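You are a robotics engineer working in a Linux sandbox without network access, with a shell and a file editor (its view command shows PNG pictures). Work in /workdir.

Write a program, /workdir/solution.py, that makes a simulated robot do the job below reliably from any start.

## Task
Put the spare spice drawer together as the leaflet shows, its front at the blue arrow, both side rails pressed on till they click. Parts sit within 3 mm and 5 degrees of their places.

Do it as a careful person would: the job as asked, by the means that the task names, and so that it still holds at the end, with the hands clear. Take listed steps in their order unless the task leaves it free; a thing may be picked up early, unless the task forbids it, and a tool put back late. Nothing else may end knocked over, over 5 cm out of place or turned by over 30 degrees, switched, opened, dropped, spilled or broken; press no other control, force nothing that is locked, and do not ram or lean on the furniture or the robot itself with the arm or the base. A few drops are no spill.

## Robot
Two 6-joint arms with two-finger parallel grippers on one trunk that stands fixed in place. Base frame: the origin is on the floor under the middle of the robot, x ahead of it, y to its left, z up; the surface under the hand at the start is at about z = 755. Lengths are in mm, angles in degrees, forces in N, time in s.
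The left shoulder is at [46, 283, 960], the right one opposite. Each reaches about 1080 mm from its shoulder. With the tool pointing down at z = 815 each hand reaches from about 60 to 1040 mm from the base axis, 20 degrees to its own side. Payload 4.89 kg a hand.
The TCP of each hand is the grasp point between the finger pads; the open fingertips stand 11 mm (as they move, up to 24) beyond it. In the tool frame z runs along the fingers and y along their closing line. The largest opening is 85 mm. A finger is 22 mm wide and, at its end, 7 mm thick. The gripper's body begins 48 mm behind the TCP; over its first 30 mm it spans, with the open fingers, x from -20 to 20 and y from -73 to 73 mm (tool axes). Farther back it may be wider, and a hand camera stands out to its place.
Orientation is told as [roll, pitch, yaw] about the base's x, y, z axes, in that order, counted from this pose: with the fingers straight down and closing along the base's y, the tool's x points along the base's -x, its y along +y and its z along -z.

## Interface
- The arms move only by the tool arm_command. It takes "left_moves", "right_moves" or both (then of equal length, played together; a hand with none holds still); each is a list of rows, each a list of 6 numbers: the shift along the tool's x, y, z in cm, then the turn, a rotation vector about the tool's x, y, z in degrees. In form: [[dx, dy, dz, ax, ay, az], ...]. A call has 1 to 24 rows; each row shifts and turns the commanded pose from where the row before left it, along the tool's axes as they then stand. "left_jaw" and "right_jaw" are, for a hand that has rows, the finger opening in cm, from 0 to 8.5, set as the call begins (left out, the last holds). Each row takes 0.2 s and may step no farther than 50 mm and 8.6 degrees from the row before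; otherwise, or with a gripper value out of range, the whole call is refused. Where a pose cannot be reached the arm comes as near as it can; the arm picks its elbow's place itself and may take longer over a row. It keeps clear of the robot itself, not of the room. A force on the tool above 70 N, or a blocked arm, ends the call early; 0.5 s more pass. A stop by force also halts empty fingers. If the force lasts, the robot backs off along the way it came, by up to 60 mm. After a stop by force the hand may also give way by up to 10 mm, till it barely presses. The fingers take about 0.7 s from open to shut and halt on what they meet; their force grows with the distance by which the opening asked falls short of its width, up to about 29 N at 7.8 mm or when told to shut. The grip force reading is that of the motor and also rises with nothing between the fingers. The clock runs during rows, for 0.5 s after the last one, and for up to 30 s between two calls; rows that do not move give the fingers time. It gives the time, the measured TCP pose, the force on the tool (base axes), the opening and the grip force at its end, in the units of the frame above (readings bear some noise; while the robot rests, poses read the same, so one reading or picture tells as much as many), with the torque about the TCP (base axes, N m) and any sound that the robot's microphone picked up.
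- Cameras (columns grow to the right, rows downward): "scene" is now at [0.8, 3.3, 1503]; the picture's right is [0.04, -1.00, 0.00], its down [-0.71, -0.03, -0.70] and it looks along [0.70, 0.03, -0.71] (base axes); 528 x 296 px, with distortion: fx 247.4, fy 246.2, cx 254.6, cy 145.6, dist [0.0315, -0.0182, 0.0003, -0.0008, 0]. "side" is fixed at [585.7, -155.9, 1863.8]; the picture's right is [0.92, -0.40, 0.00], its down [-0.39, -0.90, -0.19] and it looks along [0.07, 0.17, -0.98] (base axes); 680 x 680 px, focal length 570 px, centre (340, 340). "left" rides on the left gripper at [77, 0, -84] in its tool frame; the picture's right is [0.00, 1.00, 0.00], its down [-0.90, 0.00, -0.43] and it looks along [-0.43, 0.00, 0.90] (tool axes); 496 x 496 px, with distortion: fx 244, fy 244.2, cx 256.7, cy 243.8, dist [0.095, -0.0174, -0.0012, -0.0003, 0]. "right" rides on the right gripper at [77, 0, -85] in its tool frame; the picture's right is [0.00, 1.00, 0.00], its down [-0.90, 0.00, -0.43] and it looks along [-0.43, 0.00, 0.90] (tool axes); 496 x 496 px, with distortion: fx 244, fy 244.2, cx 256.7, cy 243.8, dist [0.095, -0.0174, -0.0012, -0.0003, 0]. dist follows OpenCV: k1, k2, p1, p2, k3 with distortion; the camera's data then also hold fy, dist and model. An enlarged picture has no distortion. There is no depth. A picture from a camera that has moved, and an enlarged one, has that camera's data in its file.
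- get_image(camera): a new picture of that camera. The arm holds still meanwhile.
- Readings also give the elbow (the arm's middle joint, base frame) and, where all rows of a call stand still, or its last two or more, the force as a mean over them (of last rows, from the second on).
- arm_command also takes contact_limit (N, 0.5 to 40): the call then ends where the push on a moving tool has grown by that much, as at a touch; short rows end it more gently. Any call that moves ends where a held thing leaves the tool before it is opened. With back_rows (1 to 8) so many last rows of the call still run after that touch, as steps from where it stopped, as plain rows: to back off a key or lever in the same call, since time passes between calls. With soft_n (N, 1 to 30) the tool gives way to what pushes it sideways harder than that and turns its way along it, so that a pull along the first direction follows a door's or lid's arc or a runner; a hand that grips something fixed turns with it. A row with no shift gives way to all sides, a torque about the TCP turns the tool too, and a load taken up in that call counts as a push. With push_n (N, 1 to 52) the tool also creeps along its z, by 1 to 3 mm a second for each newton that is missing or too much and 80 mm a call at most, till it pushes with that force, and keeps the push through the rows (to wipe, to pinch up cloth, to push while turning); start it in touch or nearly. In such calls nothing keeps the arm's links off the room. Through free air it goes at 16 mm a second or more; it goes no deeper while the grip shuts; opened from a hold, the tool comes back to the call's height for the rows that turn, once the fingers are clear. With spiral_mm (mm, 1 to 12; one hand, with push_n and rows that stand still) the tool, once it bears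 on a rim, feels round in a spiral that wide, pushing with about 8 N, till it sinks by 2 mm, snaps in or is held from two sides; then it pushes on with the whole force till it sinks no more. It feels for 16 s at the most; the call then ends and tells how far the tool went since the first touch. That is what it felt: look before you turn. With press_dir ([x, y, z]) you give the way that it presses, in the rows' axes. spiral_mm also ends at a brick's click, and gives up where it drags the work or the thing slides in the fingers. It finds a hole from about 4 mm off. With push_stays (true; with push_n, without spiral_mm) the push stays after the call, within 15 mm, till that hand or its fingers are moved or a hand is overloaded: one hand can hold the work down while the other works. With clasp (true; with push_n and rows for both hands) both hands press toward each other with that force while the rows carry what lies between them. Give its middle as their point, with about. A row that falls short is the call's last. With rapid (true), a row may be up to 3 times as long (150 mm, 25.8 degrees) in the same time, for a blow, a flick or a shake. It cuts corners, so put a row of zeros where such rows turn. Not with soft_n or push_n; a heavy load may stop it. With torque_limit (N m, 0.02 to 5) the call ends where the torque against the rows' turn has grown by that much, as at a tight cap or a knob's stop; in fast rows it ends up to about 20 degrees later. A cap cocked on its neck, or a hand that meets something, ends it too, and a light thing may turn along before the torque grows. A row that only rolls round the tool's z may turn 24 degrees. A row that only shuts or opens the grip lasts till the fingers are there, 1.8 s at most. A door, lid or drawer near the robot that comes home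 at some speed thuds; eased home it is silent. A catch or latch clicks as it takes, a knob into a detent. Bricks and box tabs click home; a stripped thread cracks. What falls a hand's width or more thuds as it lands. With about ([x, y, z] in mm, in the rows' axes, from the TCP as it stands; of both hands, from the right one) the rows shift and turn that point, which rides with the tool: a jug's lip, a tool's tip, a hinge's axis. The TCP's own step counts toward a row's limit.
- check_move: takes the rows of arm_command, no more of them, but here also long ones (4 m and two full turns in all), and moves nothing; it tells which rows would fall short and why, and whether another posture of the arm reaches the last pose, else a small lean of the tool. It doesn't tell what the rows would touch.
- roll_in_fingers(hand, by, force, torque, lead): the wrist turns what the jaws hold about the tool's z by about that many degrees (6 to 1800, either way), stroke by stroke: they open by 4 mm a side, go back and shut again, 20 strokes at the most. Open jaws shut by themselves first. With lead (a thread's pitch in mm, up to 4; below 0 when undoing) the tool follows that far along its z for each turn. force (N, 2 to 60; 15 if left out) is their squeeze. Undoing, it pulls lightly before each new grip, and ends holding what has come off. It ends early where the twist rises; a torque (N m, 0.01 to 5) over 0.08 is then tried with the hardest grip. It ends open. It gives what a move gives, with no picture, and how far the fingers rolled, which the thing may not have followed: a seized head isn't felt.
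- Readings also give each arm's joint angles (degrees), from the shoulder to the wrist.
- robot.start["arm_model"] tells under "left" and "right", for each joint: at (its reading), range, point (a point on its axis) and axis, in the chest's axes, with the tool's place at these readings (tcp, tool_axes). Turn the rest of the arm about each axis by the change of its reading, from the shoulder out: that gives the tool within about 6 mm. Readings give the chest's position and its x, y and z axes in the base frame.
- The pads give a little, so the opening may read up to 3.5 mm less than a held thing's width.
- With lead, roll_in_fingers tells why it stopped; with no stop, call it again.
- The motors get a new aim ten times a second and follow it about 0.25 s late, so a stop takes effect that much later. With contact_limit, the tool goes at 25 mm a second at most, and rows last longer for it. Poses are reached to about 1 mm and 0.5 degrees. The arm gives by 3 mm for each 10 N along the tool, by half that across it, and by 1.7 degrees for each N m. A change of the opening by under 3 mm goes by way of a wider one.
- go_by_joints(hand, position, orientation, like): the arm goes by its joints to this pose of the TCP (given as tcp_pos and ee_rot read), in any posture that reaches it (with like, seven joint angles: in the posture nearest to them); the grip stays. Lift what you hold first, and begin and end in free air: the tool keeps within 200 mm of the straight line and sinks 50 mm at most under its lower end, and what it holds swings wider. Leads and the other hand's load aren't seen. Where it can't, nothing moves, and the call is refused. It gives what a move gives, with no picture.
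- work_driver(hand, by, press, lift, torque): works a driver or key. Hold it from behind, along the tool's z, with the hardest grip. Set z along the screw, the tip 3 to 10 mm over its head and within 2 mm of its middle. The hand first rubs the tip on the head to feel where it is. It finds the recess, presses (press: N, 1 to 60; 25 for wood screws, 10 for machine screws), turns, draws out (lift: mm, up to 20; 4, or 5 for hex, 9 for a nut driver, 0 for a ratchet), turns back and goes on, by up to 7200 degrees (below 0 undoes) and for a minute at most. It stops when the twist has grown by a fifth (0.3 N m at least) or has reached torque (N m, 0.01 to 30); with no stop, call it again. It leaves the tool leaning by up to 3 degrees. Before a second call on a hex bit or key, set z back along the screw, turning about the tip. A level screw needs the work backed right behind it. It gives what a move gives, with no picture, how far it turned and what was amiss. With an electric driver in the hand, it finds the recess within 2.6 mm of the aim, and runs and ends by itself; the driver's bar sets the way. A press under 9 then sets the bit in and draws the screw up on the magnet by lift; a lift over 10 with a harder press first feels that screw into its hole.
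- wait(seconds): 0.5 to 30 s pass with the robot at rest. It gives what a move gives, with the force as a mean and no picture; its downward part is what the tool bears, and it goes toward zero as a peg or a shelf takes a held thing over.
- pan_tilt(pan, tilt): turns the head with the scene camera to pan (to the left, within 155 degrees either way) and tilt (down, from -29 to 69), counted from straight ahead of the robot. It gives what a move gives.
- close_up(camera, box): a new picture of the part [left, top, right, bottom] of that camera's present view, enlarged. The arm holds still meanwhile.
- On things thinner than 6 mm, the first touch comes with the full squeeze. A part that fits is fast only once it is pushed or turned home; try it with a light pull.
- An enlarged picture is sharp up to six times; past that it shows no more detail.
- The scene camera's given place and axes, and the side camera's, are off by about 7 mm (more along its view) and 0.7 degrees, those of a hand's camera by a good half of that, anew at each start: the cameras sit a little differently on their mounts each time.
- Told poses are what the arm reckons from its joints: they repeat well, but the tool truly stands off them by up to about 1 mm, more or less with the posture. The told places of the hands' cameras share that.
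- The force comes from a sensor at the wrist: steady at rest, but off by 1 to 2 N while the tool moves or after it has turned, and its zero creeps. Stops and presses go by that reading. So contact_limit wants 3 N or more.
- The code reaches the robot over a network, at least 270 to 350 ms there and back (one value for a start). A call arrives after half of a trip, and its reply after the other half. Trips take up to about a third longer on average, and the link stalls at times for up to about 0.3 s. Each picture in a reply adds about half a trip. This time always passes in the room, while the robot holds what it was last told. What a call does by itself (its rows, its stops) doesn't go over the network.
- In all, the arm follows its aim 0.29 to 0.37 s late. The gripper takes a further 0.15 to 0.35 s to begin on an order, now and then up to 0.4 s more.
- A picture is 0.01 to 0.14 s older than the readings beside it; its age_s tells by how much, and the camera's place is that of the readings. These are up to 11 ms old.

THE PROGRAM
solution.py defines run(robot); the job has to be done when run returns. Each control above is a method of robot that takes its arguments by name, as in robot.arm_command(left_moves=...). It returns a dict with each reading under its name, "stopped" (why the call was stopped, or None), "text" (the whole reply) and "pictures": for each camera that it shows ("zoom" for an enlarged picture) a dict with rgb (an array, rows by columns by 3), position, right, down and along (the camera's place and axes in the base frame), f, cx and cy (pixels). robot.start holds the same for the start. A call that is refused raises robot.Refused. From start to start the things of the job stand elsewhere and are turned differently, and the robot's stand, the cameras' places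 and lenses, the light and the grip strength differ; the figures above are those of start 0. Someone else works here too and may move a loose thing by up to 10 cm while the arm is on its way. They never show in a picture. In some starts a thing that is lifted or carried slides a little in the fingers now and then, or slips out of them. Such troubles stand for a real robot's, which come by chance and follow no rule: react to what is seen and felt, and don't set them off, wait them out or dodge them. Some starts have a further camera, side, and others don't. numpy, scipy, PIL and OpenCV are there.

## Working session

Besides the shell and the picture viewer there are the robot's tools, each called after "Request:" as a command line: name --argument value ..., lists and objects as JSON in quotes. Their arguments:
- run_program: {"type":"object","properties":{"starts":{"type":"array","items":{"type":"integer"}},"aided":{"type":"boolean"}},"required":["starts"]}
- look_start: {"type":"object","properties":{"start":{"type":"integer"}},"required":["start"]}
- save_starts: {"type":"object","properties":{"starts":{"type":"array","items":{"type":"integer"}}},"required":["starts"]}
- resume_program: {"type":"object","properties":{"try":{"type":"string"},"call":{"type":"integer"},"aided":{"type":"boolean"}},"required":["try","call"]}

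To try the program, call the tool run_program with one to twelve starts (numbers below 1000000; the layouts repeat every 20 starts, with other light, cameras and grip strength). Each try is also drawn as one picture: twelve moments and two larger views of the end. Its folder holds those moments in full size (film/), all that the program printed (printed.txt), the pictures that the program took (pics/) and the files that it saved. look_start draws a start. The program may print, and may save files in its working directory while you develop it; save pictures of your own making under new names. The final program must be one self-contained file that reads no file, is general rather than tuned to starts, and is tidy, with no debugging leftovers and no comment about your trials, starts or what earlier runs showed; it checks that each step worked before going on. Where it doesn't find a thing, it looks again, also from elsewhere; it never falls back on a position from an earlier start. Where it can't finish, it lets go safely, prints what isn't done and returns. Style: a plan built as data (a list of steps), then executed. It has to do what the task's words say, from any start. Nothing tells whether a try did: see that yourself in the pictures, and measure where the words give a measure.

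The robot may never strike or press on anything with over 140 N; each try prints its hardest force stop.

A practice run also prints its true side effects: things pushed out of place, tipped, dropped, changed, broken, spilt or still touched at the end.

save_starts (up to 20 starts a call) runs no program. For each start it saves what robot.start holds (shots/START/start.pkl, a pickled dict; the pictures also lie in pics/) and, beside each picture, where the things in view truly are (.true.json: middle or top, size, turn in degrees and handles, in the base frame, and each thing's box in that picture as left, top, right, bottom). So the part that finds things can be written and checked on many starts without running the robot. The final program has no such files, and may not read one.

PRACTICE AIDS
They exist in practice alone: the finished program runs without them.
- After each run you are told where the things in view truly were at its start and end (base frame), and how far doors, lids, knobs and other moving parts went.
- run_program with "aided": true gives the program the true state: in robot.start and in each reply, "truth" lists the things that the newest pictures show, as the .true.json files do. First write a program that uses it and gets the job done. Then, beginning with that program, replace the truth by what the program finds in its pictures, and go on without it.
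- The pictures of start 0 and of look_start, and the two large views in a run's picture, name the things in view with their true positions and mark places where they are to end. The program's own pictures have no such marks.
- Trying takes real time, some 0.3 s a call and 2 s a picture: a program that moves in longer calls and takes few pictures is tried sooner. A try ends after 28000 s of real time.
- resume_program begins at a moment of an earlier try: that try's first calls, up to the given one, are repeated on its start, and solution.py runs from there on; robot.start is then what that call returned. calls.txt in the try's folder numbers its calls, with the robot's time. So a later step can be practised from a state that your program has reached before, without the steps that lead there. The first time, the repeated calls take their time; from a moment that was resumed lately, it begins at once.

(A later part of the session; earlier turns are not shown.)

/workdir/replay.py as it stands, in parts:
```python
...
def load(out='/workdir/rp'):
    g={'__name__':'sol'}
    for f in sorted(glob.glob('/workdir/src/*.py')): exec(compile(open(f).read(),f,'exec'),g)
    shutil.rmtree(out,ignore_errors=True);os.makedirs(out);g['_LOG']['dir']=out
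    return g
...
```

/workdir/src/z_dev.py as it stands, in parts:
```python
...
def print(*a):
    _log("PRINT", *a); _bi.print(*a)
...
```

```bash
cd /workdir && cat src/g_see.py src/h_hold.py
```

```text
# ---------------------------------------------------------------------------------- finding things

ON_TABLE = np.array([1, 1, 0, 0, 0, 1.0])
ANY_WAY = np.ones(6)
SEARCH_RADIUS = 130
TABLE_AREA = np.array(list(itertools.product((400, 1050), (-560, 620), (755, 875))))
TABLE_TILES = np.array(list(itertools.product((570, 830), (-390, -130, 130, 390), [775])))


def good(found):
    return found.share > 0.45 and found.weakest > 0.2


def sure(found):
    return found.share > 0.65 and found.weakest > 0.5


class Lookout(Workplace):
    """Finds the things and keeps track of them."""

    def __init__(self, robot):
        super().__init__(robot)
        head = told_pose(robot.start["pictures"]["scene"])
        self.head = Camera(robot, "scene", Frame(head, anchor=head), (6, 6, 10, 0.7, 0.7, 0.7))
        self.cameras = [arm.camera for arm in self.arms] + [self.head]
        self.calibrated = False
        self.angles = itertools.cycle([(35, 65), (70, 50), (0, 85), (10, 45)])

    def shoot(self, points, margin, cameras=None):
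        views = []
        for camera in cameras or self.cameras:
            blinds = [b for arm in self.arms for b in arm.bodies()[:2 if camera is arm.camera else 3]]
            views.append(camera.shoot(points, blinds, margin))
        if not any(views):
            raise Trouble("no camera has the place in view")
        return [view for view in views if view]

    def look_at(self, spot, radius):
        """Pictures of a spot from the head and the free hands, from other angles each time."""
        heading, dip = next(self.angles)
        views = self.shoot(spot[None], radius, [self.head])
        avoid = self.holder.bodies() if self.holder else ()
        for arm in sorted(self.arms, key=lambda arm: -arm.side * spot[1]):
            if not arm.held:
                self.travel(arm, self.viewpoint(arm, spot, -heading * arm.side, dip, 330, avoid), 85)
                views += self.shoot(spot[None], radius, [arm.camera]) if gap(arm.aim, arm.rest)[0] > 5 else []
                avoid = arm.bodies()
        return views

    def balance(self, view):
        """Takes the camera's white from the table."""
        points = grid_poses(np.arange(550, 900, 12), np.arange(-450, 500, 12), [0], self.table.local)[:, :3, 3]
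        tones = view.tones_at(points[view.sees(points, self.scene)])
        if len(tones) > 20:
            view.camera.white = np.median(tones[tones[:, 2] >= np.percentile(tones[:, 2], 30)], 0)

    # ---- matching

    def freedom(self, body):
        return ON_TABLE if body is self.base or body in self.racks else ANY_WAY

    def try_pose(self, body, views, T):
        """Fits the body to the views from the pose T; tells how well it matches."""
        body.put(T, body.parent)
        group = with_riders(body, self.scene)
        fit(views, group, self.scene, {body: 3 * self.freedom(body) + 0.002}, (1.2, 0.6))
        centres, radii = spheres_of([body])
        inside = np.min([t.gaps(centres, 0 * radii) for t in self.scene + [self.table] if t not in group], 0) < -1
        return match(views, body, self.scene) if inside.mean() < 0.25 else Match(0, 0)

    def settle(self, body, views, guesses, slack, breadth=12):
        """Puts the body at the best pose that the guesses lead to, if that matches well; tells if it does."""
        before = body.world
        results = [(self.try_pose(body, views, guesses[0]), body.world)]
        if not sure(results[0][0]):
            poses = search(body, views, self.scene, guesses, slack, self.freedom(body), breadth)
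            results += [(self.try_pose(body, views, T), body.world) for T in poses[:breadth // 6]]
        found, T = max(results, key=lambda result: result[0].share + result[0].weakest / 3)
        body.put(T, body.parent)
        note("settle", body, views, self.scene, good(found), *[r[0] for r in results])
        if not good(found):
            body.put(before, body.parent)
        return good(found)

    def confirm(self, body, views, spread=3):
        """Tells whether the body is about where it is thought to be, and corrects its pose."""
        guesses = poses_around(body.world, spread * self.freedom(body) * [1, 1, 0.6, 0.4, 0.7, 0.4], 250 * spread)
        return self.settle(body, views, guesses, max(2, spread / 2))

    def see_in_hand(self, arm, views):
        """Tells whether the held part is seen in the fingers, and corrects its pose there."""
        part, pads = arm.held, arm.tool.world @ pose(z=12)
        guesses = poses_around(pads, (9, 1, 12, 1.5, 10, 1.5), 5000) @ inv(pads) @ part.world
        return self.settle(part, views, guesses, 4, 24)

    def refine(self, views, spreads):
        """Fits bodies together with the poses of the cameras that see them."""
        stands = {view.stand: STAND_SPREAD for view in views}
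        fit(views, list(spreads), self.scene, {**spreads, **stands}, (0.8, 0.35))

    # ---- searching

    def resting_poses(self, part, spot):
        """Poses in which the part could lie about the spot, on the table or on other things."""
        cell, half = 4, SEARCH_RADIUS + 140
        steps = np.arange(-half, half + 1, cell)
        ground = grid_poses(spot[0] + steps, spot[1] + steps, [0], self.table.local)[:, :3, 3]
        eye = spot + 1e5 * Z
        drop = np.min([thing.cast(eye, ground - eye, -1) for thing in self.scene if thing is not part], 0).clip(max=1)
        relief = (eye[2] + drop * (self.level - eye[2])).reshape(len(steps), -1)
        places = np.array(list(itertools.product(np.linspace(-SEARCH_RADIUS, SEARCH_RADIUS, 19), repeat=2)))
        centres, radii = (field[spread_over(len(field), 80)] for field in part.shape.spheres)
        stances = [pose(pitch=pitch) for pitch in range(0, 360, 45)]
        if np.ptp(part.shape.bounds[:, 1]) < 60:
            stances.append(pose(roll=90))
        poses = []
        for stance, yaw in itertools.product(stances, range(0, 360, 10)):
            tipped = np.array([pose(roll=tip, yaw=yaw) for tip in (0, -7, 7, -15, 15, -24, 24, -36, 36)])
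            tipped = tipped @ stance @ pose(*-part.shape.bounds.mean(0))
            points = np.array([apply(T, centres) for T in tipped])[:, None]
            cells = np.rint((points[..., :2] + places[:, None] + half) / cell).astype(int)
            heights = (relief[cells[..., 1], cells[..., 0]] + radii - points[..., 2]).max(2)
            lowest = tipped[heights.argmin(0)]
            lowest[:, :3, 3] += np.c_[places + spot[:2], heights.min(0)]
            poses.append(lowest[heights.min(0) < self.level + 120])
        return np.concatenate(poses)

    def discover(self, body, views, spot):
        """Searches the views for a thing that has moved, about the spot; tells whether it is there."""
        if self.freedom(body) is ON_TABLE:
            steps = np.linspace(-SEARCH_RADIUS, SEARCH_RADIUS, 19)
            rest = shifted(body.world, body.world[:3, 3] * [-1, -1, 0])
            return self.settle(body, views, grid_poses(spot[0] + steps, spot[1] + steps, range(-63, 64, 7), rest), 9, 40)
        return self.try_place(body, views, self.resting_poses(body, spot), 8, 160)

    def try_place(self, part, views, guesses, slack, breadth=12):
        """Tells whether the guesses lead to the part, and moves it there if a closer look bears that out."""
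        before = part.local, part.parent
        part.put(guesses[0])
        if self.settle(part, views, guesses, slack, breadth):
            views = views + self.shoot(part.corners, 25)
            if self.confirm(part, views):
                self.refine(views, {part: 2 * ANY_WAY})
                return True
        part.local, part.parent = before
        return False

    def find(self, body, likely=()):
        """Looks for a thing at its last pose and the likely ones, around there, and then all over the table."""
        near = np.r_[(body.middle if body in self.scene else body.last_seen)[:2], self.level + 25]
        for spot in [near, near] + sorted(TABLE_TILES, key=lambda tile: norm(tile - near)):
            views = self.look_at(spot, SEARCH_RADIUS + 70)
            places = [poses_around(T, 2 * ANY_WAY, 500) for T in likely if norm(T[:3, 3] - spot) < SEARCH_RADIUS + 70]
            if (body in self.scene and self.confirm(body, views)
                    or any(self.try_place(body, views, guesses, 2) for guesses in places)
                    or self.discover(body, views, spot)):
                return
        raise Trouble("the %s is nowhere to be seen" % body.name)

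    # ---- the first look

    def survey(self):
        """Finds the base, the racks and the leaflet roughly, with the head's camera."""
        for arm in self.arms:
            high = shifted(arm.aim, Z * max(0, arm.rest[2, 3] - arm.aim[2, 3]))
            arm.move(straight(arm.aim, high, 45) + arm.swing(high, arm.rest, 45), jaw=85)
        for thing in self.things.values():
            thing.lose(TABLE_AREA.mean(0))
        for item in ITEMS.values():
            if item.rack:
                self.things[item.name].local, self.things[item.name].parent = item.slot, self.things[item.rack]
        views = self.shoot(TABLE_AREA, 15, [self.head])
        self.balance(views[0])
        flat, leaning, xs = self.table.local, pose(z=self.level + 5, pitch=30), np.arange(460, 930, 20)
        for body, guesses in ((self.racks[0], grid_poses(xs, range(60, 560, 20), range(-50, 51, 10), flat)),
                              (self.racks[1], grid_poses(xs, range(-540, -60, 20), range(-50, 51, 10), flat)),
                              (self.base, grid_poses(xs, range(-200, 260, 20), range(-90, 90, 10), flat)),
                              (self.leaflet, grid_poses(xs + 180, range(-100, 460, 20), range(-18, 19, 6), leaning))):
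            body.put(guesses[0])
            body.put(search(body, views, self.scene, guesses, 12, ON_TABLE, 40)[0])
            note("table", body, views, self.scene)

    def calibration_view(self, camera):
        """A picture of the base, with the camera's pose shifted so that the base's rough pose fits it."""
        base, rough = self.base, self.base.local
        view = self.shoot(base.corners, 35, [camera])[0]
        self.balance(view)
        guesses = poses_around(rough, (12, 12, 3, 0, 0, 2), 1500)
        base.local = search(base, [view], self.scene, guesses, 5, np.array([1, 1, 1, 0.1, 0.1, 1]))[0]
        fit([view], [base], self.scene, {base: (20, 20, 20, 1, 1, 3)}, (2, 1.5, 1, 0.5))
        note("calib", base, [view], self.scene, match([view], base, self.scene))
        seen = good(match([view], base, self.scene))
        view.stand = Frame(rough @ inv(base.local) @ view.stand.local, anchor=view.stand.anchor)
        base.local = rough
        return [view] if seen else []

    def find_base(self, name):
        """Finds the base and its front, and from several looks at it how the cameras truly sit."""
        self.survey()
        base, views = self.things[name], self.calibration_view(self.head)
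        for arm, (heading, dip) in itertools.product(self.arms, ((15, 50), (-20, 88), (-75, 48))):
            self.travel(arm, self.viewpoint(arm, base.middle, heading * arm.side, dip, 330))
            views += self.calibration_view(arm.camera)
        if len(views) < 6 or views[0].camera is not self.head:
            raise Trouble("the base is not seen clearly")
        spreads = {base: (30, 30, 2, 0.003, 0.003, 5)}
        spreads.update({view.stand: STAND_SPREAD for view in views})
        spreads.update({view.camera.mount: view.camera.spread for view in views})
        fit(views, [base], self.scene, spreads)
        ends = [base.local, base.local @ pose(yaw=180)]
        blue = [sum(view.is_colour("blue", view.tones_at(apply(T, [BLUE_ARROW]))).sum() for view in views) for T in ends]
        base.local = ends[np.argmax(blue)]
        note("calibrated", base, views, self.scene, blue, match(views, base, self.scene),
             max(gap(view.stand.anchor, view.stand.local)[0] for view in views), *[to_twist(c.mount.local) for c in self.cameras])
        if not good(match(views, base, self.scene)) or max(gap(v.stand.anchor, v.stand.local)[0] for v in views) > 3.5:
            raise Trouble("the looks at the base do not agree")
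        if np.ptp(blue) < 2:
            raise Trouble("the blue arrow is not seen")
        self.calibrated, self.table.local = True, pose(z=base.local[2, 3])
        for rack in self.racks:
            rack.local[2, 3] = self.level

    def inspect_rack(self, name):
        """Finds a rack and the parts on it exactly."""
        rack = self.things[name]
        arm = self.arms[self.racks.index(rack)]
        self.travel(arm, self.viewpoint(arm, rack.middle, 0, 72, 380))
        views = self.shoot(rack.corners, 70, [arm.camera])
        self.travel(arm, arm.rest)
        views += self.shoot(rack.corners, 70, [arm.camera, self.head])
        if not self.confirm(rack, views, 10):
            self.find(rack)
            raise Trouble("the %s was not at its place" % name)
        parts = [self.things[item.name] for item in ITEMS.values() if item.rack == name]
        for part in [part for part in parts if part not in self.scene or not self.confirm(part, views)]:
            if not self.discover(part, views, rack.middle):
                self.find(part)

    def find_clip(self, name):
        """Finds the clip among the red spots in the head's picture, or else by looking around."""
        clip = self.things[name]
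        view = self.shoot(TABLE_AREA, 15, [self.head])[0]
        _, _, stats, middles = cv2.connectedComponentsWithStats(view.is_colour("red", view.tones).astype(np.uint8))
        rays = view.rays(middles)
        depths = (self.level + 15 - view.eye[2]) / rays[:, 2]
        spots, areas = view.eye + rays * depths[:, None], stats[:, cv2.CC_STAT_AREA] * (depths / view.f) ** 2
        likely = (((spots > TABLE_AREA.min(0)) & (spots < TABLE_AREA.max(0))).all(1)
                  & (areas > 100) & (areas < 2500) & view.sees(spots, [self.leaflet]))
        if likely.any():
            spot, steps = spots[np.argmax(areas * likely)], np.arange(-12, 13, 4)
            guesses = grid_poses(spot[0] + steps, spot[1] + steps, range(0, 180, 12), self.table.local)
            clip.put(guesses[0])
            if self.settle(clip, self.shoot(spot[None], 60), guesses, 4, 24):
                return
            clip.lose(spot)
        self.find(clip)


# ---------------------------------------------------------------------------------- choosing holds

# A hold: the arm, the tool's pose in the part's frame, the part's width between the pads, and how
# much wider the fingers stand before and after.
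Hold = namedtuple("Hold", "arm tool width gape")
APPROACH = 55       # the hand comes to a part, and leaves it, over so far along the fingers
RELEASE = 8         # the fingers open by so much to let go


def cheapest(options, surcharge):
    """Of (cost, option) pairs, the option that costs least with its surcharge; None if all are endless."""
    best, least = None, np.inf
    for cost, option in sorted(options, key=lambda pair: pair[0]):
        if cost + 5 >= least:
            break
        cost += surcharge(option)
        if cost < least:
            best, least = option, cost
    return best


def present_hold(arm):
    return Hold(arm, inv(arm.held.local), arm.width, RELEASE)


def hands_fit(given, taken):
    """Whether two hands can hold a part together, and come and go."""
    return all(apart(hand_bodies(Frame(given.tool @ pose(z=-a)), given.width + given.gape),
                     hand_bodies(Frame(taken.tool @ pose(z=-b)), taken.width + taken.gape)) > 4
               for a, b in ((0, 0), (25, 0), (0, 25)))


class Planner(Lookout):
    """Works out how parts can be held and where they can be put."""

    def seats(self, item):
        return [self.things[item.host].world @ item.seat @ turn for turn in item.kind.alike]

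    def holds(self, kind, poses):
        """Costs and holds whose fingers point down well enough at all these poses of a part."""
        level = np.degrees(np.arctan2(poses[-1][2, 0], poses[-1][2, 2]))
        turns = [pose(pitch=level + turn) for turn in (0, -15, 15, -30, 30)] if kind.round else ONE_WAY
        for grip, turn in itertools.product(kind.grips, turns):
            tilts = [angle_between((T @ turn @ grip.tool)[:3, 2], -Z) for T in poses]
            if max(tilts) < 55:
                for arm, gape in itertools.product(self.arms, (18, 9)):
                    yield grip.cost + sum(tilts) / 2 - gape, Hold(arm, turn @ grip.tool, grip.width, gape)

    def strain(self, hold, part, T, gape):
        """How awkward it is to take or leave the part at pose T with that hold; endless if it can't be done."""
        arm, tool, carried = hold.arm, T @ hold.tool, self.carried(part.shape, T) @ hold.tool
        postures = [arm.posture(place) for place in (tool, tool @ pose(z=-APPROACH), carried)]
        spare, room = min(posture.spare for posture in postures), np.inf
        for place, extra in ((tool, gape), (tool, 0), (tool @ pose(z=-25), gape), (shifted(tool, 25 * Z), 0)):
            if spare < 0 or room < 0.5:
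                return np.inf
            room = min(room, self.clearance(arm.bodies(place, hold.width + extra), part))
        if room < 0.5 or apart(hand_bodies(Frame(tool), hold.width + 6), [Body("part", part.shape, T)]) < 0:
            return np.inf
        return (abs(postures[0].roll) / 25 + max(0, 40 - spare) / 4 + 6 * max(0, 5 - room)
                + max(0, -arm.side * tool[1, 3]) / 10)

    def pick_strain(self, hold, part):
        return self.strain(hold, part, part.world, hold.gape)

    def pick_hold(self, item):
        """The best hold to pick the part up with."""
        part = self.things[item.name]
        return cheapest(self.holds(item.kind, [part.world]), lambda hold: self.pick_strain(hold, part))

    def direct_hold(self, item):
        """The best hold that serves both to pick the part up and to seat it."""
        part = self.things[item.name]
        options = [(cost, (hold, seat)) for seat in self.seats(item)
                   for cost, hold in self.holds(item.kind, [part.world, seat])]
        best = cheapest(options, lambda o: self.pick_strain(o[0], part) + self.strain(o[0], part, o[1], RELEASE))
        return best and best[0]

    def release_pose(self, item, hold):
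        """The seat that suits the hold, and how far above it the fingers have to let the part slide on."""
        part = self.things[item.name]
        options = [(3 * height, (seat, height)) for seat in self.seats(item)
                   for height in range(0, max(1, item.travel - 19), 10)]
        return cheapest(options, lambda o: self.strain(hold, part, shifted(o[0], Z * o[1]), RELEASE))

    def way_out(self, part):
        """The shift that frees the part from under other things, so that it can be lifted."""
        others = [thing for thing in self.scene if thing not in [part, self.leaflet] + self.racks]
        sideways = [pose(yaw=yaw)[:3, 0] * length + 3 * Z for length in (10, 25, 50) for yaw in range(0, 360, 45)]
        for shift in [0 * Z] + sideways:
            freed = shifted(part.world, shift)
            poses = straight(part.world, freed, 4) + straight(freed, self.carried(part.shape, freed), 4)
            if all(apart([Body("part", part.shape, T)], others) > -2 for T in poses):
                return shift
        raise Trouble("the %s is held down by other things" % part.name)

    def free_spots(self, part, avoid=()):
        """Costs and points of the table between the things on it; the more room, the cheaper."""
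        feet = np.vstack([thing.corners for thing in [self.base, self.leaflet] + self.racks])
        hull = ConvexHull(feet[feet[:, 2] < self.level + 20, :2]).equations
        spots = grid_poses(np.arange(450, 950, 20), np.arange(-400, 500, 20), [0], self.table.local)[:, :3, 3]
        room = np.min([thing.gaps(spots, np.zeros(len(spots))) for thing in self.scene + list(avoid)
                       if thing is not part], 0)
        inside = (spots[:, :2] @ hull[:, :2].T + hull[:, 2]).max(1) < -15
        costs = 2 * (80 - room).clip(min=0) + norm(spots - [600, 0, self.level], axis=1) / 10
        return sorted(zip(costs[inside], spots[inside]), key=lambda pair: pair[0])

    def free_place(self, arm, avoid=()):
        """The best pose on the table for the held part."""
        part, hold = arm.held, present_hold(arm)
        others = [thing for thing in self.scene if thing is not part] + list(avoid)
        resting = shifted(part.world, -np.r_[part.middle[:2], part.corners[:, 2].min()])
        options = [(cost + abs(yaw) / 10, pose(*spot, yaw=yaw) @ resting)
                   for cost, spot in self.free_spots(part, avoid) for yaw in range(-90, 91, 30)]

        def surcharge(T):
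            room = min(apart([Body("part", part.shape, shifted(T, Z * z))], others) for z in (0, 40))
            return np.inf if room < 8 else max(0, 40 - room) + self.strain(hold, part, T, RELEASE)

        place = cheapest(options, surcharge)
        if place is None:
            raise Trouble("there is no room to put the %s down" % part.name)
        return place

    def meeting(self, part, given, taken):
        """A pose of the part over the free table at which both hands can hold it, or None."""
        left, right = (hold.tool for hold in sorted((given, taken), key=lambda hold: -hold.arm.side))
        fork = axes_pose((left + right)[:3, 3] / 2, (left + right)[:3, 2], (right - left)[:3, 2])
        options = [(cost + rise / 4 + abs(yaw) / 4 - pitch / 4,
                    shifted(self.carried(part.shape, pose(*spot, pitch=pitch, yaw=yaw) @ axes_pose(0 * Z, -Z, Y) @ inv(fork)), Z * rise))
                   for cost, spot in self.free_spots(part)[:100:20]
                   for rise, pitch, yaw in itertools.product((10, 80), (0, -30), (0, -30, 30))]

        def surcharge(T):
            tools = [(hold.arm, T @ hold.tool @ pose(z=-back)) for back in (0, APPROACH) for hold in (given, taken)]
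            if min(arm.posture(tool).spare for arm, tool in tools) < 10:
                return np.inf
            bodies = [arm.bodies(tool, 60) for arm, tool in tools]
            room = min(self.clearance(sum(bodies, []), part), apart(bodies[0][:1], bodies[1]), apart(bodies[1][:1], bodies[0]))
            return np.inf if room < 20 else 0

        return cheapest(options, surcharge)

    def relay(self, item, firsts, strain):
        """The best of the first holds, a hold of the other hand that seats the part, and where they meet."""
        part = self.things[item.name]
        firsts = [(cost + strain(hold), hold) for cost, hold in firsts]
        lasts = [(cost + self.strain(hold, part, seat, RELEASE), hold) for seat in self.seats(item)
                 for cost, hold in self.holds(item.kind, [seat]) if hold.gape > 9]
        firsts, lasts = ([pair for pair in pairs if pair[0] < np.inf] for pairs in (firsts, lasts))
        pairs = [(a + b, given, taken) for (a, given), (b, taken) in itertools.product(firsts, lasts)
                 if given.arm is not taken.arm and -0.7 < given.tool[:3, 2] @ taken.tool[:3, 2] < 0.85]
        for _, given, taken in sorted(pairs, key=lambda pair: pair[0])[:5000]:
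            if hands_fit(given, taken):
                T = self.meeting(part, given, taken)
                if T is not None:
                    return given, taken, T
        return None, None, None
```

```bash
cd /workdir && cat src/i_work.py src/z_dev.py cases.py replay.py build.py
```

```text
# ---------------------------------------------------------------------------------- the work

HOVER = 7           # a part is lined up so far above its first touch
NUDGES = [(0, 0, 0), (-0.8, 0, 0), (0.8, 0, 0), (0, -0.8, 0), (0, 0.8, 0)]
BASE_SPREAD = (2, 2, 0.1, 0.02, 0.02, 1)
ATTEMPTS = 6


class Assembly(Planner):
    """Takes the parts and puts them together."""

    def __init__(self, robot):
        super().__init__(robot)
        self.clicked = set()

    # ---- checking

    def offset(self, item):
        """How far the middle of the part is from its place, and by what angle the part is turned."""
        part = self.things[item.name]
        seat = min(self.seats(item), key=lambda seat: gap(seat, part.world)[1])
        turn = to_twist(inv(seat) @ part.world)[3:] * [1, 0.4 if item.kind.round else 1, 1]
        return part.middle - apply(seat, part.shape.bounds.mean(0)), norm(turn)

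    def is_at(self, item, height=0):
        """Whether the part is in its seat, or so far above it."""
        shift, angle = self.offset(item)
        return norm(shift - Z * height) < 2.6 and angle < 3.5

    def sits_high(self, item):
        """Whether the part is in its guides, so that a push from above can bring it home."""
        shift, angle = self.offset(item)
        return norm(shift[:2]) < 2.6 and angle < 6 and -2.6 < shift[2] < item.travel - 4

    def listen(self, item):
        """Keeps track, by the sounds, of which parts have clicked and still hold."""
        for sound in self.sounds:
            if sound == "snap" and item.clicks:
                self.clicked.add(item.name)
            elif sound == "pop":
                self.clicked = self.clicked - {item.name} if item.name in self.clicked else set()
        self.sounds.clear()

    def watch(self, item, seat):
        """Measures where the base is, and where the part is in the fingers."""
        arm, part = self.holder, self.things[item.name]
        views = self.shoot(np.r_[part.corners, apply(seat, part.shape.corners)], 25)
        if not self.see_in_hand(arm, views):
            raise Trouble("the %s is not seen in the fingers" % part.name)
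        if not self.confirm(self.base, views):
            raise Trouble("the base is not where it was")
        self.refine(views, {self.things[item.host]: (0.5, 0.5, 0.2, 0.1, 0.5, 0.3), self.base: BASE_SPREAD,
                            part: 2 * ANY_WAY})
        note("watch", part, views, self.scene, match(views, part, self.scene), to_twist(inv(seat) @ part.world))

    # ---- handling

    def post_watcher(self, arm, tool, target):
        """Sets the other hand to watch the target, out of the way of the arm that works at the pose tool."""
        other = self.other(arm)
        busy = arm.bodies() + arm.bodies(tool)
        self.travel(other, self.viewpoint(other, target, -70 * other.side, 42, 340, busy), 85)

    def grip(self, hold, part):
        """Goes in to the part from close by and shuts the fingers on it."""
        arm = hold.arm
        tool = arm.aim_for(part.world @ hold.tool)
        arm.go(tool @ pose(z=-40), jaw=hold.width + hold.gape)
        if arm.feel(tool, 8) > 3:
            raise Trouble("the fingers met something on their way to the %s" % part.name)
        arm.set_jaw(0)
        if not -3.5 < arm.width - hold.width < 2:
            arm.set_jaw(max(arm.width, hold.width) + hold.gape)
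            raise Trouble("the fingers did not close on the %s as they should" % part.name)
        self.other(arm).held, arm.held = None, part
        part.local, part.parent = inv(hold.tool), arm.tool

    def let_go(self, arm):
        """Opens the fingers and draws the hand back."""
        if arm.held:
            arm.held.put(arm.held.world)
            arm.held = None
        arm.set_jaw(arm.width + RELEASE)
        arm.go(arm.aim @ pose(z=-APPROACH))

    def pick_up(self, item, hold):
        if hold is None:
            raise Trouble("no grip on the %s serves" % item.name)
        arm, part = hold.arm, self.things[item.name]
        note("hold", None, [], [], item.name, arm.name, hold.gape, to_twist(hold.tool))
        self.travel(arm, part.world @ hold.tool @ pose(z=-APPROACH), max(30, hold.width + hold.gape))
        views = self.shoot(part.corners, 20)
        if not self.confirm(part, views):
            raise Trouble("the %s is not where it was" % part.name)
        self.refine(views, {part: 3 * ANY_WAY})
        shift = self.way_out(part)
        self.grip(hold, part)
        if shift.any():
            arm.feel(shifted(arm.aim, shift), 8)
        self.lift(arm)

    def set_down(self, arm, avoid=()):
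        """Puts the held part down on a free place of the table."""
        part, place = arm.held, self.free_place(arm, avoid)
        self.travel(arm, self.carried(part.shape, place) @ inv(part.local))
        arm.feel(shifted(place, -2 * Z) @ inv(part.local), 5)
        self.let_go(arm)

    def hand_over(self, item):
        """Passes the part to the other hand, in a hold that can seat it; failing that, puts it down."""
        giver, part = self.holder, self.things[item.name]
        given, taken, T = self.relay(item, [(0, present_hold(giver))], lambda hold: 0)
        if given is None:
            self.set_down(giver)
            raise Trouble("the %s has to be gripped anew" % part.name)
        note("relay", None, [], [], item.name, giver.name, to_twist(given.tool), to_twist(taken.tool), to_twist(T))
        self.travel(taken.arm, taken.arm.rest)
        self.travel(giver, T @ given.tool)
        self.travel(taken.arm, T @ taken.tool @ pose(z=-APPROACH), max(30, taken.width + taken.gape))
        views = self.shoot(part.corners, 30)
        if not self.see_in_hand(giver, views):
            raise Trouble("the %s is not seen in the fingers" % part.name)
        self.refine(views, {part: 2 * ANY_WAY})
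        if not hands_fit(present_hold(giver), taken):
            raise Trouble("the %s has slid in the fingers" % part.name)
        self.grip(taken, part)
        self.let_go(giver)
        self.travel(giver, giver.rest, 85)

    # ---- seating

    def line_up(self, item, seat, nudge):
        """Brings the held part to just over its seat, by sight; gives the seat as last seen."""
        arm, part = self.holder, self.things[item.name]
        for tolerance in (1.0, 1.0, 1.0, 1.3, 1.6, 2.0):
            self.watch(item, seat)
            seat = min(self.seats(item), key=lambda T: gap(T, seat)[1])
            hover = shifted(seat @ pose(*nudge), Z * (item.travel + HOVER))
            if (abs(part.corners - apply(hover, part.shape.corners)) < tolerance * np.array([1, 1, 2.5])).all():
                return seat
            arm.go(arm.aim_for(hover @ inv(part.local)), 10)
        raise Trouble("the %s does not line up with its seat" % part.name)

    def push_down(self, item, seat, height):
        """Feels the held part down to that height over its seat; tells whether it got there."""
        arm = self.holder
        stages = [item.travel - 10] if item.kind.round and item.travel > 20 else []
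        for stage in stages + [height]:
            beyond = 0 if stage else 2.5 if item.clicks else 1
            short = arm.feel(shifted(arm.aim, Z * (stage - beyond - self.offset(item)[0][2])), 8)
            note("pushed", None, [], [], stage, short, *self.sounds)
            self.listen(item)
            if item.name in self.clicked:
                return True
            self.watch(item, seat)
            if not (self.is_at(item, stage) or short < 6 and self.sits_high(item)):
                return False
        return True

    def insert(self, item):
        """Slides the held part into its seat and lets go, or changes hands if the hold doesn't serve."""
        arm, part = self.holder, self.things[item.name]
        release = self.release_pose(item, present_hold(arm))
        if release is None:
            return self.hand_over(item)
        seat = release[0]
        self.travel(arm, self.carried(part.shape, seat) @ inv(part.local))
        self.post_watcher(arm, seat @ inv(part.local), seat[:3, 3] + 40 * Z)
        for nudge in NUDGES:
            seat = self.line_up(item, seat, nudge)
            release = self.release_pose(item, present_hold(arm))
            if release is None or gap(release[0], seat)[1] > 90:
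                return self.lift(arm)
            above = arm.aim
            if self.push_down(item, seat, release[1]):
                self.let_go(arm)
                return self.see_seated(item, seat)
            arm.go(shifted(arm.aim, Z * (above - arm.aim)[2, 3]), 8)
        raise Trouble("the %s does not go down into its seat" % part.name)

    def see_seated(self, item, seat):
        """Measures where the part has come to rest."""
        part = self.things[item.name]
        part.put(seat, self.things[item.host])
        views = self.shoot(part.corners, 25)
        self.refine(views, {self.base: BASE_SPREAD})
        guesses = np.array([shifted(seat, Z * z) for z in range(item.travel)])
        if not self.settle(part, views, guesses, 2):
            raise Trouble("the %s is not seen in its seat" % part.name)
        note("seated", None, [], [], *self.offset(item))

    def press(self, item):
        """Presses the part home with the shut fingertips."""
        part = self.things[item.name]
        T = min((part.world @ turn for turn in item.kind.alike), key=lambda T: -T[2, 2])
        options = [(grip.cost, Hold(arm, grip.tool, 0, 0))
                   for grip in grips_at(item.kind.top + 5 * Z, -Z, X, 0, 0, 0) for arm in self.arms]
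        hold = cheapest(options, lambda hold: self.strain(hold, part, T, 0))
        if hold is None:
            raise Trouble("no hand can press on the %s" % part.name)
        arm, tool = hold.arm, T @ hold.tool
        self.travel(arm, tool @ pose(z=-APPROACH), 0)
        self.post_watcher(arm, tool, part.middle)
        arm.go(shifted(tool, 3 * Z))
        arm.feel(shifted(tool, -Z * (10 + self.offset(item)[0][2])), 14)
        arm.go(tool @ pose(z=-APPROACH))
        arm.set_jaw(40)
        self.see_seated(item, self.seats(item)[0])
        if item.clicks and self.offset(item)[0][2] < 1.2:
            self.clicked.add(item.name)

    # ---- the steps

    def mount(self, name):
        """Brings a part home from wherever it is."""
        item, part, presses = ITEMS[name], self.things[name], 0
        for _ in range(8):
            self.listen(item)
            if self.holder:
                self.insert(item)
            elif self.is_at(item) and item.clicks == (name in self.clicked):
                part.put(part.world, self.things[item.host])
                return
            elif self.sits_high(item) and presses < 2:
                presses += 1
                self.press(item)
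            else:
                firsts = self.holds(item.kind, [part.world])
                self.pick_up(item, self.direct_hold(item)
                             or self.relay(item, firsts, lambda hold: self.pick_strain(hold, part))[0])
        raise Trouble("the %s does not go home" % name)

    def clear_away(self, name):
        """Moves a part aside if it lies where the drawer's front and handle would cover it."""
        part, front, handle = self.things[name], ITEMS["drawer front"], ITEMS["bar handle"]
        future = [Body("front", front.kind.shape, self.seats(front)[0]),
                  Body("handle", handle.kind.shape, shifted(self.seats(front)[0] @ handle.seat, -60 * Z))]
        if not self.holder and apart([part], future) < 35:
            self.pick_up(ITEMS[name], self.pick_hold(ITEMS[name]))
        if self.holder:
            self.check_hand()
            self.set_down(self.holder, future)
            if not self.confirm(part, self.shoot(part.corners, 40), 10):
                raise Trouble("the %s is not where it was put" % name)

    def look_over(self, name):
        """Measures all parts of the drawer once more, with the hands clear."""
        self.back_off()
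        views = self.look_at(self.things[name].middle, 170)
        if not self.confirm(self.things[name], views):
            raise Trouble("the %s is not where it was" % name)
        for item in ITEMS.values():
            if not self.confirm(self.things[item.name], views):
                self.locate(item.name)
            note("final", None, [], [], item.name, *self.offset(item))

    # ---- recovering

    def locate(self, name):
        """Finds a thing again; a part may also have dropped into its seat or back into its rack."""
        item = ITEMS.get(name)
        places = [(item.host, item.seat), (item.rack, item.slot)] if item else []
        self.find(self.things[name], [self.things[host].world @ T for host, T in places if host])

    def check_hand(self):
        """Measures how the held part lies in the fingers; puts it down if that can't be seen."""
        arm = self.holder
        if not any(self.see_in_hand(arm, self.look_at(arm.held.middle, 140)) for _ in range(2)):
            self.set_down(arm)
            raise Trouble("the held part could not be made out")

    def take_stock(self, name):
        """Draws the hands back and sees where things are now."""
        self.park()
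        if self.calibrated:
            for thing in [self.base] + self.racks:
                if not self.confirm(thing, self.shoot(thing.corners, 30)):
                    self.locate(thing.name)
            if self.holder:
                self.check_hand()
            elif name in ITEMS:
                self.locate(name)

    def withdraw(self, name=None):
        """Puts down what is still held and takes the hands away."""
        self.park()
        if self.holder:
            self.set_down(self.holder)
            self.park()

    def carry_out(self, step):
        """Tries a step till it has worked; tells whether it did."""
        for attempt in range(ATTEMPTS):
            try:
                if attempt and step.thing:
                    self.take_stock(step.thing)
                step.action(self, step.thing)
                return True
            except (Trouble, self.robot.Refused) as trouble:
                print("While trying to %s: %s" % (step.goal, trouble))
        return False


# ---------------------------------------------------------------------------------- the plan

Step = namedtuple("Step", "goal action thing")
PLAN = [
    Step("find the base and its blue arrow", Assembly.find_base, "base"),
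    Step("find the parts on the panel rack", Assembly.inspect_rack, "panel rack"),
    Step("find the parts on the fittings rack", Assembly.inspect_rack, "fittings rack"),
    Step("find the label clip", Assembly.find_clip, "label clip"),
    Step("keep the label clip within reach", Assembly.clear_away, "label clip"),
    *[Step("fit the " + name, Assembly.mount, name) for name in ITEMS],
    Step("look the drawer over", Assembly.look_over, "base"),
    *[Step("make sure that the %s is still home" % name, Assembly.mount, name) for name in ITEMS],
]


def run(robot):
    job = Assembly(robot)
    left = list(itertools.dropwhile(job.carry_out, PLAN))
    job.carry_out(Step("take the hands away", Assembly.withdraw, None))
    print("Not done: " + "; ".join(step.goal for step in left) if left else "The drawer is put together.")


# ---- development harness (not part of the final program)
import pickle as _pk, time as _tm, traceback as _tb, os as _os, builtins as _bi
np.set_printoptions(precision=2, suppress=True, linewidth=220)
_LOG = {"n": 0, "f": None, "call": 0, "t0": _tm.time(), "dir": "."}
def _fmt(x):
    if isinstance(x, Match): return "M(%.2f %.2f)" % x[:2]
    if isinstance(x, (float, np.floating)): return "%.2f" % x
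    if isinstance(x, np.ndarray): return "[" + " ".join("%.2f" % v for v in x.ravel()) + "]"
    return str(x)
def _log(*a):
    if _LOG["f"] is None: _LOG["f"] = open(_LOG["dir"] + "/log.txt", "w")
    _LOG["f"].write(" ".join(_fmt(x) for x in a) + "\n"); _LOG["f"].flush()
def _rpy(T): return np.r_[T[:3, 3], Rotation.from_matrix(T[:3, :3]).as_euler("xyz", degrees=True)]
def _overlay(view, bodies, scene, name):
    im = (255 * (view.rgb / 255) ** 0.75).astype(np.uint8).copy()
    for t in traces_of([view], bodies, scene, 1.5):
        for p, tr in zip(t.pixels, t.misfit(0.5)[1]):
            cv2.circle(im, tuple(int(x) for x in np.round(p * 16)), 10, (0, 255, 0) if tr > .5 else (255, 0, 0), -1, cv2.LINE_AA, 4)
    if view.camera.name != "scene": im = im[::-1, ::-1].copy()
    cv2.putText(im, name + " " + view.camera.name, (3, 12), cv2.FONT_HERSHEY_PLAIN, 1, (255, 255, 0))
    return np.pad(im, ((0, 496 - im.shape[0]), (0, 0), (0, 0)))
def note(tag, body, views, scene, *a):
    _LOG["n"] += 1
    known = body is not None and all(f.local is not None for f in body.chain())
    _log("#%d" % _LOG["n"], "%ds" % (_tm.time() - _LOG["t0"]), tag, *([body.name, _rpy(body.local)] if known else []), *a)
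    if views:
        im = np.hstack([_overlay(v, [body] if known else [], scene, "%d %s" % (_LOG["n"], tag)) for v in views[:5]])
        cv2.imwrite(_LOG["dir"] + "/n%03d.jpg" % _LOG["n"], im[..., ::-1])
def print(*a):
    _log("PRINT", *a); _bi.print(*a)
class _Spy:
    def __init__(s, robot):
        s.r, s.start, s.Refused, s.known = robot, robot.start, robot.Refused, {}
        s.f = None if type(robot).__name__ == "Replay" else open("replies.pkl", "wb"); s.keep("start", {}, robot.start)
    def keep(s, n, kw, r):
        if s.f:
            r = dict(r); r["pictures"] = {c: {**p, "rgb": cv2.imencode(".png", p["rgb"])[1] if n == "start" else None} for c, p in r.get("pictures", {}).items()}
            _pk.dump((n, kw, r), s.f); s.f.flush()
    def __getattr__(s, n):
        def call(**kw):
            r = getattr(s.r, n)(**kw); _LOG["call"] += 1; s.keep(n, kw, r)
            if n == "arm_command":
                for h in ("left", "right"):
                    if h + "_moves" in kw:
                        extra = [l for l in r["text"].split("\n") if not l.startswith(("left", "right", "chest", "head", "time_s"))]
                        _log("  c%d t%.0f %s n%d" % (_LOG["call"], r["time_s"], h[0].upper(), len(kw[h + "_moves"])), {k.replace(h + "_", ""): np.round(v, 1).tolist() for k, v in kw.items() if "moves" not in k} or "",
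                             r[h + "_tcp_pos"], r[h + "_ee_rot"], "F", r[h + "_force"], "w", r[h + "_width"], *extra, *(["STOP", r["stopped"]] if r["stopped"] and r["stopped"] not in " ".join(extra) else []))
            for t in r.get("truth", []):
                key = np.r_[t["centre"], t["yaw"], t["tilt"]]
                old = s.known.setdefault(t["name"], [])
                if not any(norm(key - o) < 2.5 for o in old):
                    if len(old) >= {"cross divider": 3, "side rail": 2}.get(t["name"], 1): _log("      truth", t["name"], t["centre"], t["yaw"], t["tilt"])
                    old.append(key)
            return r
        return call
def _dump(job, body, views, **more):
    _LOG["cases"] = _LOG.get("cases", 0) + 1
    if _LOG["cases"] > 40: return
    names = {id(t): n for n, t in job.things.items()}
    things = {n: (t.world, names.get(id(t.parent))) for n, t in job.things.items() if t in job.scene}
    vs = [dict(png=cv2.imencode(".png", v.rgb.astype(np.uint8))[1], f=v.f, centre=v.centre, world=v.world, name=v.camera.name, white=v.camera.white,
               blinds=[(b.name, b.world, [tuple(x) for x in b.shape.boxes], [tuple(x) for x in b.shape.rods]) for b in v.blinds]) for v in views]
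    _pk.dump(dict(body=body.name, level=job.level, things=things, views=vs, **more), open(_LOG["dir"] + "/case%03d_%s.pkl" % (_LOG["n"] + 1, more["tag"]), "wb"))
def _wrap():
    discover, confirm, in_hand = Lookout.discover, Lookout.confirm, Lookout.see_in_hand
    def d(s, body, views, spot):
        _dump(s, body, views, tag="discover", spot=spot); return discover(s, body, views, spot)
    def c(s, body, views, *a):
        r = confirm(s, body, views, *a)
        if not r: _dump(s, body, views, tag="confirm", args=a)
        return r
    def h(s, arm, views):
        before = arm.held.local; r = in_hand(s, arm, views); after = arm.held.local
        if not r or gap(before, after)[0] > 4:
            arm.held.local = before; _dump(s, arm.held, views, tag="hand", tool=arm.tool.world, result=arm.tool.world @ after if r else None); arm.held.local = after
        return r
    Lookout.discover, Lookout.confirm, Lookout.see_in_hand = d, c, h
_wrap()
_run = run
def run(robot):
    try: _run(_Spy(robot))
    except Exception: _log(_tb.format_exc()); _bi.print(_tb.format_exc()[-70:])
    _log("END %ds" % (_tm.time() - _LOG["t0"]))
"""Loads the dumped vision cases (runs/*/case*.pkl)."""
import os;os.environ['OPENBLAS_NUM_THREADS']='1'
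import sys,glob,pickle,time,types,cv2,numpy as np
cv2.setNumThreads(1)
g={'__name__':'sol'}
for f in sorted(glob.glob('/workdir/src/*.py')): exec(compile(open(f).read().replace('\n_wrap()\n','\n'),f,'exec'),g)
globals().update({k:v for k,v in g.items() if not k.startswith('__') and k not in('print','run')})
rpy,overlay,fmt=g['_rpy'],g['_overlay'],g['_fmt']
NOTES=[]
g['note']=lambda tag,body,views,scene,*a:NOTES.append((tag,body and body.world,a))
class Offline(Assembly):
    def shoot(s,*a): return []
START=pickle.load(open('/workdir/shots/0/start.pkl','rb'))
def load_case(path):
    c=pickle.load(open(path,'rb'));j=Offline(types.SimpleNamespace(start=START));j.table.local=pose(z=c['level']);j.calibrated=True
    for n,(T,p) in c['things'].items(): j.things[n].put(T)
    for n,(T,p) in c['things'].items():
        if p: j.things[n].put(T,j.things[p])
    views=[]
    for v in c['views']:
        T=v['world'];cam=types.SimpleNamespace(name=v['name'],stand=Frame(T,anchor=T),mount=Frame(np.eye(4)),white=v['white'])
        pic=dict(rgb=cv2.imdecode(v['png'],1),f=v['f'],cx=v['centre'][0]+.5,cy=v['centre'][1]+.5,position=T[:3,3],right=T[:3,0],down=T[:3,1],along=T[:3,2])
        views.append(View(pic,cam,[Body(n,Shape([Box(*b) for b in B],[Rod(*r) for r in R]),W) for n,W,B,R in v['blinds']]))
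    return c,j,j.things[c['body']],views
def show(j,body,views,name='',out=None):
    im=np.hstack([overlay(v,[body] if body in j.scene else [],j.scene,name) for v in views[:3]])[...,::-1]
    if out: cv2.imwrite(out,im)
    return im
def stack(ims,out='/workdir/v/x.jpg',k=1):
    w=max(i.shape[1] for i in ims);im=np.vstack([np.pad(i,((0,0),(0,w-i.shape[1]),(0,0))) for i in ims]);cv2.imwrite(out,cv2.resize(im,None,fx=k,fy=k,interpolation=cv2.INTER_AREA))
def solve(path):
    c,j,body,views=load_case(path);NOTES.clear();t=time.time()
    if c['tag']=='discover': ok=j.discover(body,views,c['spot'])
    elif c['tag']=='confirm': ok=j.confirm(body,views,*c['args'])
    else:
        arm=j.arms[0];arm.tool=Frame(c['tool']);arm.held=body;body.put(body.world,arm.tool);arm.width=c.get('width',0);ok=j.see_in_hand(arm,views)
    tag,T,a=NOTES[0];ms=[m for m in a if isinstance(m,Match)];k=int(np.argmax([m.share+m.weakest/3 for m in ms]))
    print(path.replace('/workdir/','').replace('runs/','').replace('_start','/').replace('case','').replace('.pkl',''),c['body'][:12],len(views),'OK ' if ok else 'no ','%ds'%(time.time()-t),np.round(rpy(T)).astype(int),fmt(ms[k]),'#%d'%k,flush=True)
    body.put(T);return j,body,views
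if __name__=='__main__':
    for p in sys.argv[1:]: solve(p)
"""python3 replay.py RUN: feeds a run's recorded replies to the current sources; output in rp/"""
import os;os.environ['OPENBLAS_NUM_THREADS']='1'
import sys,glob,pickle,cv2,shutil,numpy as np
from PIL import Image
def records(run):
    d='/workdir/runs/'+run;f=open(d+'/replies.pkl','rb');out=[]
    pics=iter(sorted(glob.glob(d+'/pics/*_zoom.png'),key=lambda p:int(os.path.basename(p).split('_')[0])))
    while True:
        try: n,kw,r=pickle.load(f)
        except EOFError: return out
        for c,p in r['pictures'].items():
            if n=='start': p['rgb']=cv2.imdecode(p['rgb'],1)
            elif c=='zoom': p['file']=next(pics,None)
        out.append((n,kw,r))
class Replay:
    replay=1
    class Refused(Exception): pass
    def __init__(s,run): s.rec=records(run);s.start=s.rec[0][2];s.i=0
    def __getattr__(s,name):
        def call(**kw):
            s.i+=1
            if s.i>=len(s.rec): raise SystemExit('end of record')
            n,k,r=s.rec[s.i]
            if n!=name or k.get('camera')!=kw.get('camera') or ('left_moves' in k)!=('left_moves' in kw): raise SystemExit(f'diverged at call {s.i}: {n} vs {name}')
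            r=dict(r);r['pictures']={c:{**p,'rgb':np.array(Image.open(p['file']).convert('RGB'))} for c,p in r['pictures'].items()}
            return r
        return call
def load(out='/workdir/rp'):
    g={'__name__':'sol'}
    for f in sorted(glob.glob('/workdir/src/*.py')): exec(compile(open(f).read(),f,'exec'),g)
    shutil.rmtree(out,ignore_errors=True);os.makedirs(out);g['_LOG']['dir']=out
    return g
if __name__=='__main__': load('/workdir/rp/'+sys.argv[1])['run'](Replay(sys.argv[1]))
"""python3 build.py [final]: concatenates src/*.py; 'final' strips note(...) calls and the harness."""
import sys,glob,ast
final='final' in sys.argv
s=''.join(open(f).read() for f in sorted(glob.glob('/workdir/src/*.py')) if not(final and 'z_dev' in f))
if final:
    lines=s.split('\n');drop=set()
    for n in ast.walk(ast.parse(s)):
        if isinstance(n,ast.Expr) and isinstance(n.value,ast.Call) and getattr(n.value.func,'id','')=='note': drop|=set(range(n.lineno-1,n.end_lineno))
    s='\n'.join(l for i,l in enumerate(lines) if i not in drop)
ast.parse(s)
open('/workdir/solution.py','w').write(s);print(len(s.split('\n')),'lines')
```

```bash
cd /workdir && ps aux | grep -c "replay.py" ; for d in rp/012*; do echo $d $(ls $d | grep case | tr '\n' ' '); tail -1 $d/log.txt | cut -c1-150; done; df -h /workdir | tail -1; du -sh runs
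```

```text
3
rp/012_start19 case031_discover.pkl case033_discover.pkl
#32 52s settle back panel [657.72 401.10 759.65 -0.89 -2.85 9.12] False M(0.16 0.06) M(0.20 0.03) M(0.18 0.04)
rp/012_start4 case023_confirm.pkl case024_discover.pkl case026_confirm.pkl case026_discover.pkl case028_confirm.pkl case028_discover.pkl case030_confirm.pkl case030_discover.pkl case032_confirm.pkl case032_discover.pkl case034_confirm.pkl case034_discover.pkl case036_confirm.pkl case036_discover.pkl case038_confirm.pkl case038_discover.pkl case040_confirm.pkl case040_discover.pkl case042_confirm.pkl case042_discover.pkl case044_confirm.pkl case044_discover.pkl
#43 274s settle right side rail [-65.00 0.00 37.00 -0.00 0.00 0.00] False M(0.00 0.00) M(0.00 0.00) M(0.00 0.00)
rp/012_start5 case031_discover.pkl case037_hand.pkl case039_confirm.pkl case041_confirm.pkl case042_confirm.pkl case042_discover.pkl case069_hand.pkl case142_hand.pkl
END 321s
rp/012_start9 case023_confirm.pkl case024_discover.pkl case026_confirm.pkl case026_discover.pkl case028_confirm.pkl case028_discover.pkl case030_confirm.pkl case030_discover.pkl case032_confirm.pkl case032_discover.pkl case034_confirm.pkl case034_discover.pkl case036_confirm.pkl case036_discover.pkl case038_confirm.pkl case038_discover.pkl case040_confirm.pkl case040_discover.pkl case042_confirm.pkl case042_discover.pkl case044_confirm.pkl case044_discover.pkl case046_confirm.pkl case053_confirm.pkl case054_discover.pkl
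#53 269s settle bar handle [-7.58 0.10 37.33 0.47 -3.79 0.10] True M(0.60 0.44) M(0.59 0.46) M(0.60 0.45)
/dev/vda        252G  3.8G   78G   5% /
2.2G	runs
```

```bash
cd /workdir && sleep 120; for d in rp/012_start19; do echo $d $(ls $d | grep case | tr '\n' ' '); done; pkill -f replay.py; mkdir -p cs; for s in 4 9 5 19; do for f in rp/012_start$s/case*; do cp $f cs/s${s}_$(basename $f | sed 's/case//'); done; done; ls cs | wc -l; python3 - <<'E'
import pickle
for s in (4,9,19,5):
    f=open(f'/workdir/runs/012_start{s}/replies.pkl','rb');last={};i=0
    while i<75:
        try: n,kw,r=pickle.load(f)
        except EOFError: break
        i+=1
        for t in r.get('truth',[]):
            if t['name'] in (('side rail',) if s in(4,9) else ('back panel',)): last[(t['name'],tuple(round(x/5) for x in t['centre']))]=(i,t['centre'],t['yaw'],t['tilt'])
    print(s,list(last.values()))
E
```

```text
rp/012_start19 case031_discover.pkl case033_discover.pkl case035_discover.pkl case037_discover.pkl case039_discover.pkl case040_discover.pkl case042_discover.pkl case043_discover.pkl
63
4 [(75, [582.0, -362.0, 780.0], 6.0, 0), (75, [632.0, -371.0, 789.0], -8.0, 0)]
9 [(75, [596.0, -299.0, 780.0], -3.0, 0), (75, [664.0, -317.0, 787.0], -13.0, 2)]
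19 [(36, [658.0, 403.0, 790.0], -81.0, 0), (37, [657.0, 403.0, 790.0], -81.0, 0), (75, [636.0, 399.0, 775.0], -81.0, 90)]
5 [(37, [846.0, 379.0, 790.0], -113.0, 0), (38, [846.0, 379.0, 892.0], -113.0, 0), (61, [737.0, 179.0, 796.0], -140.0, 96), (63, [737.0, 179.0, 896.0], -140.0, 96), (75, [651.0, -99.0, 907.0], -36.0, 45)]
```

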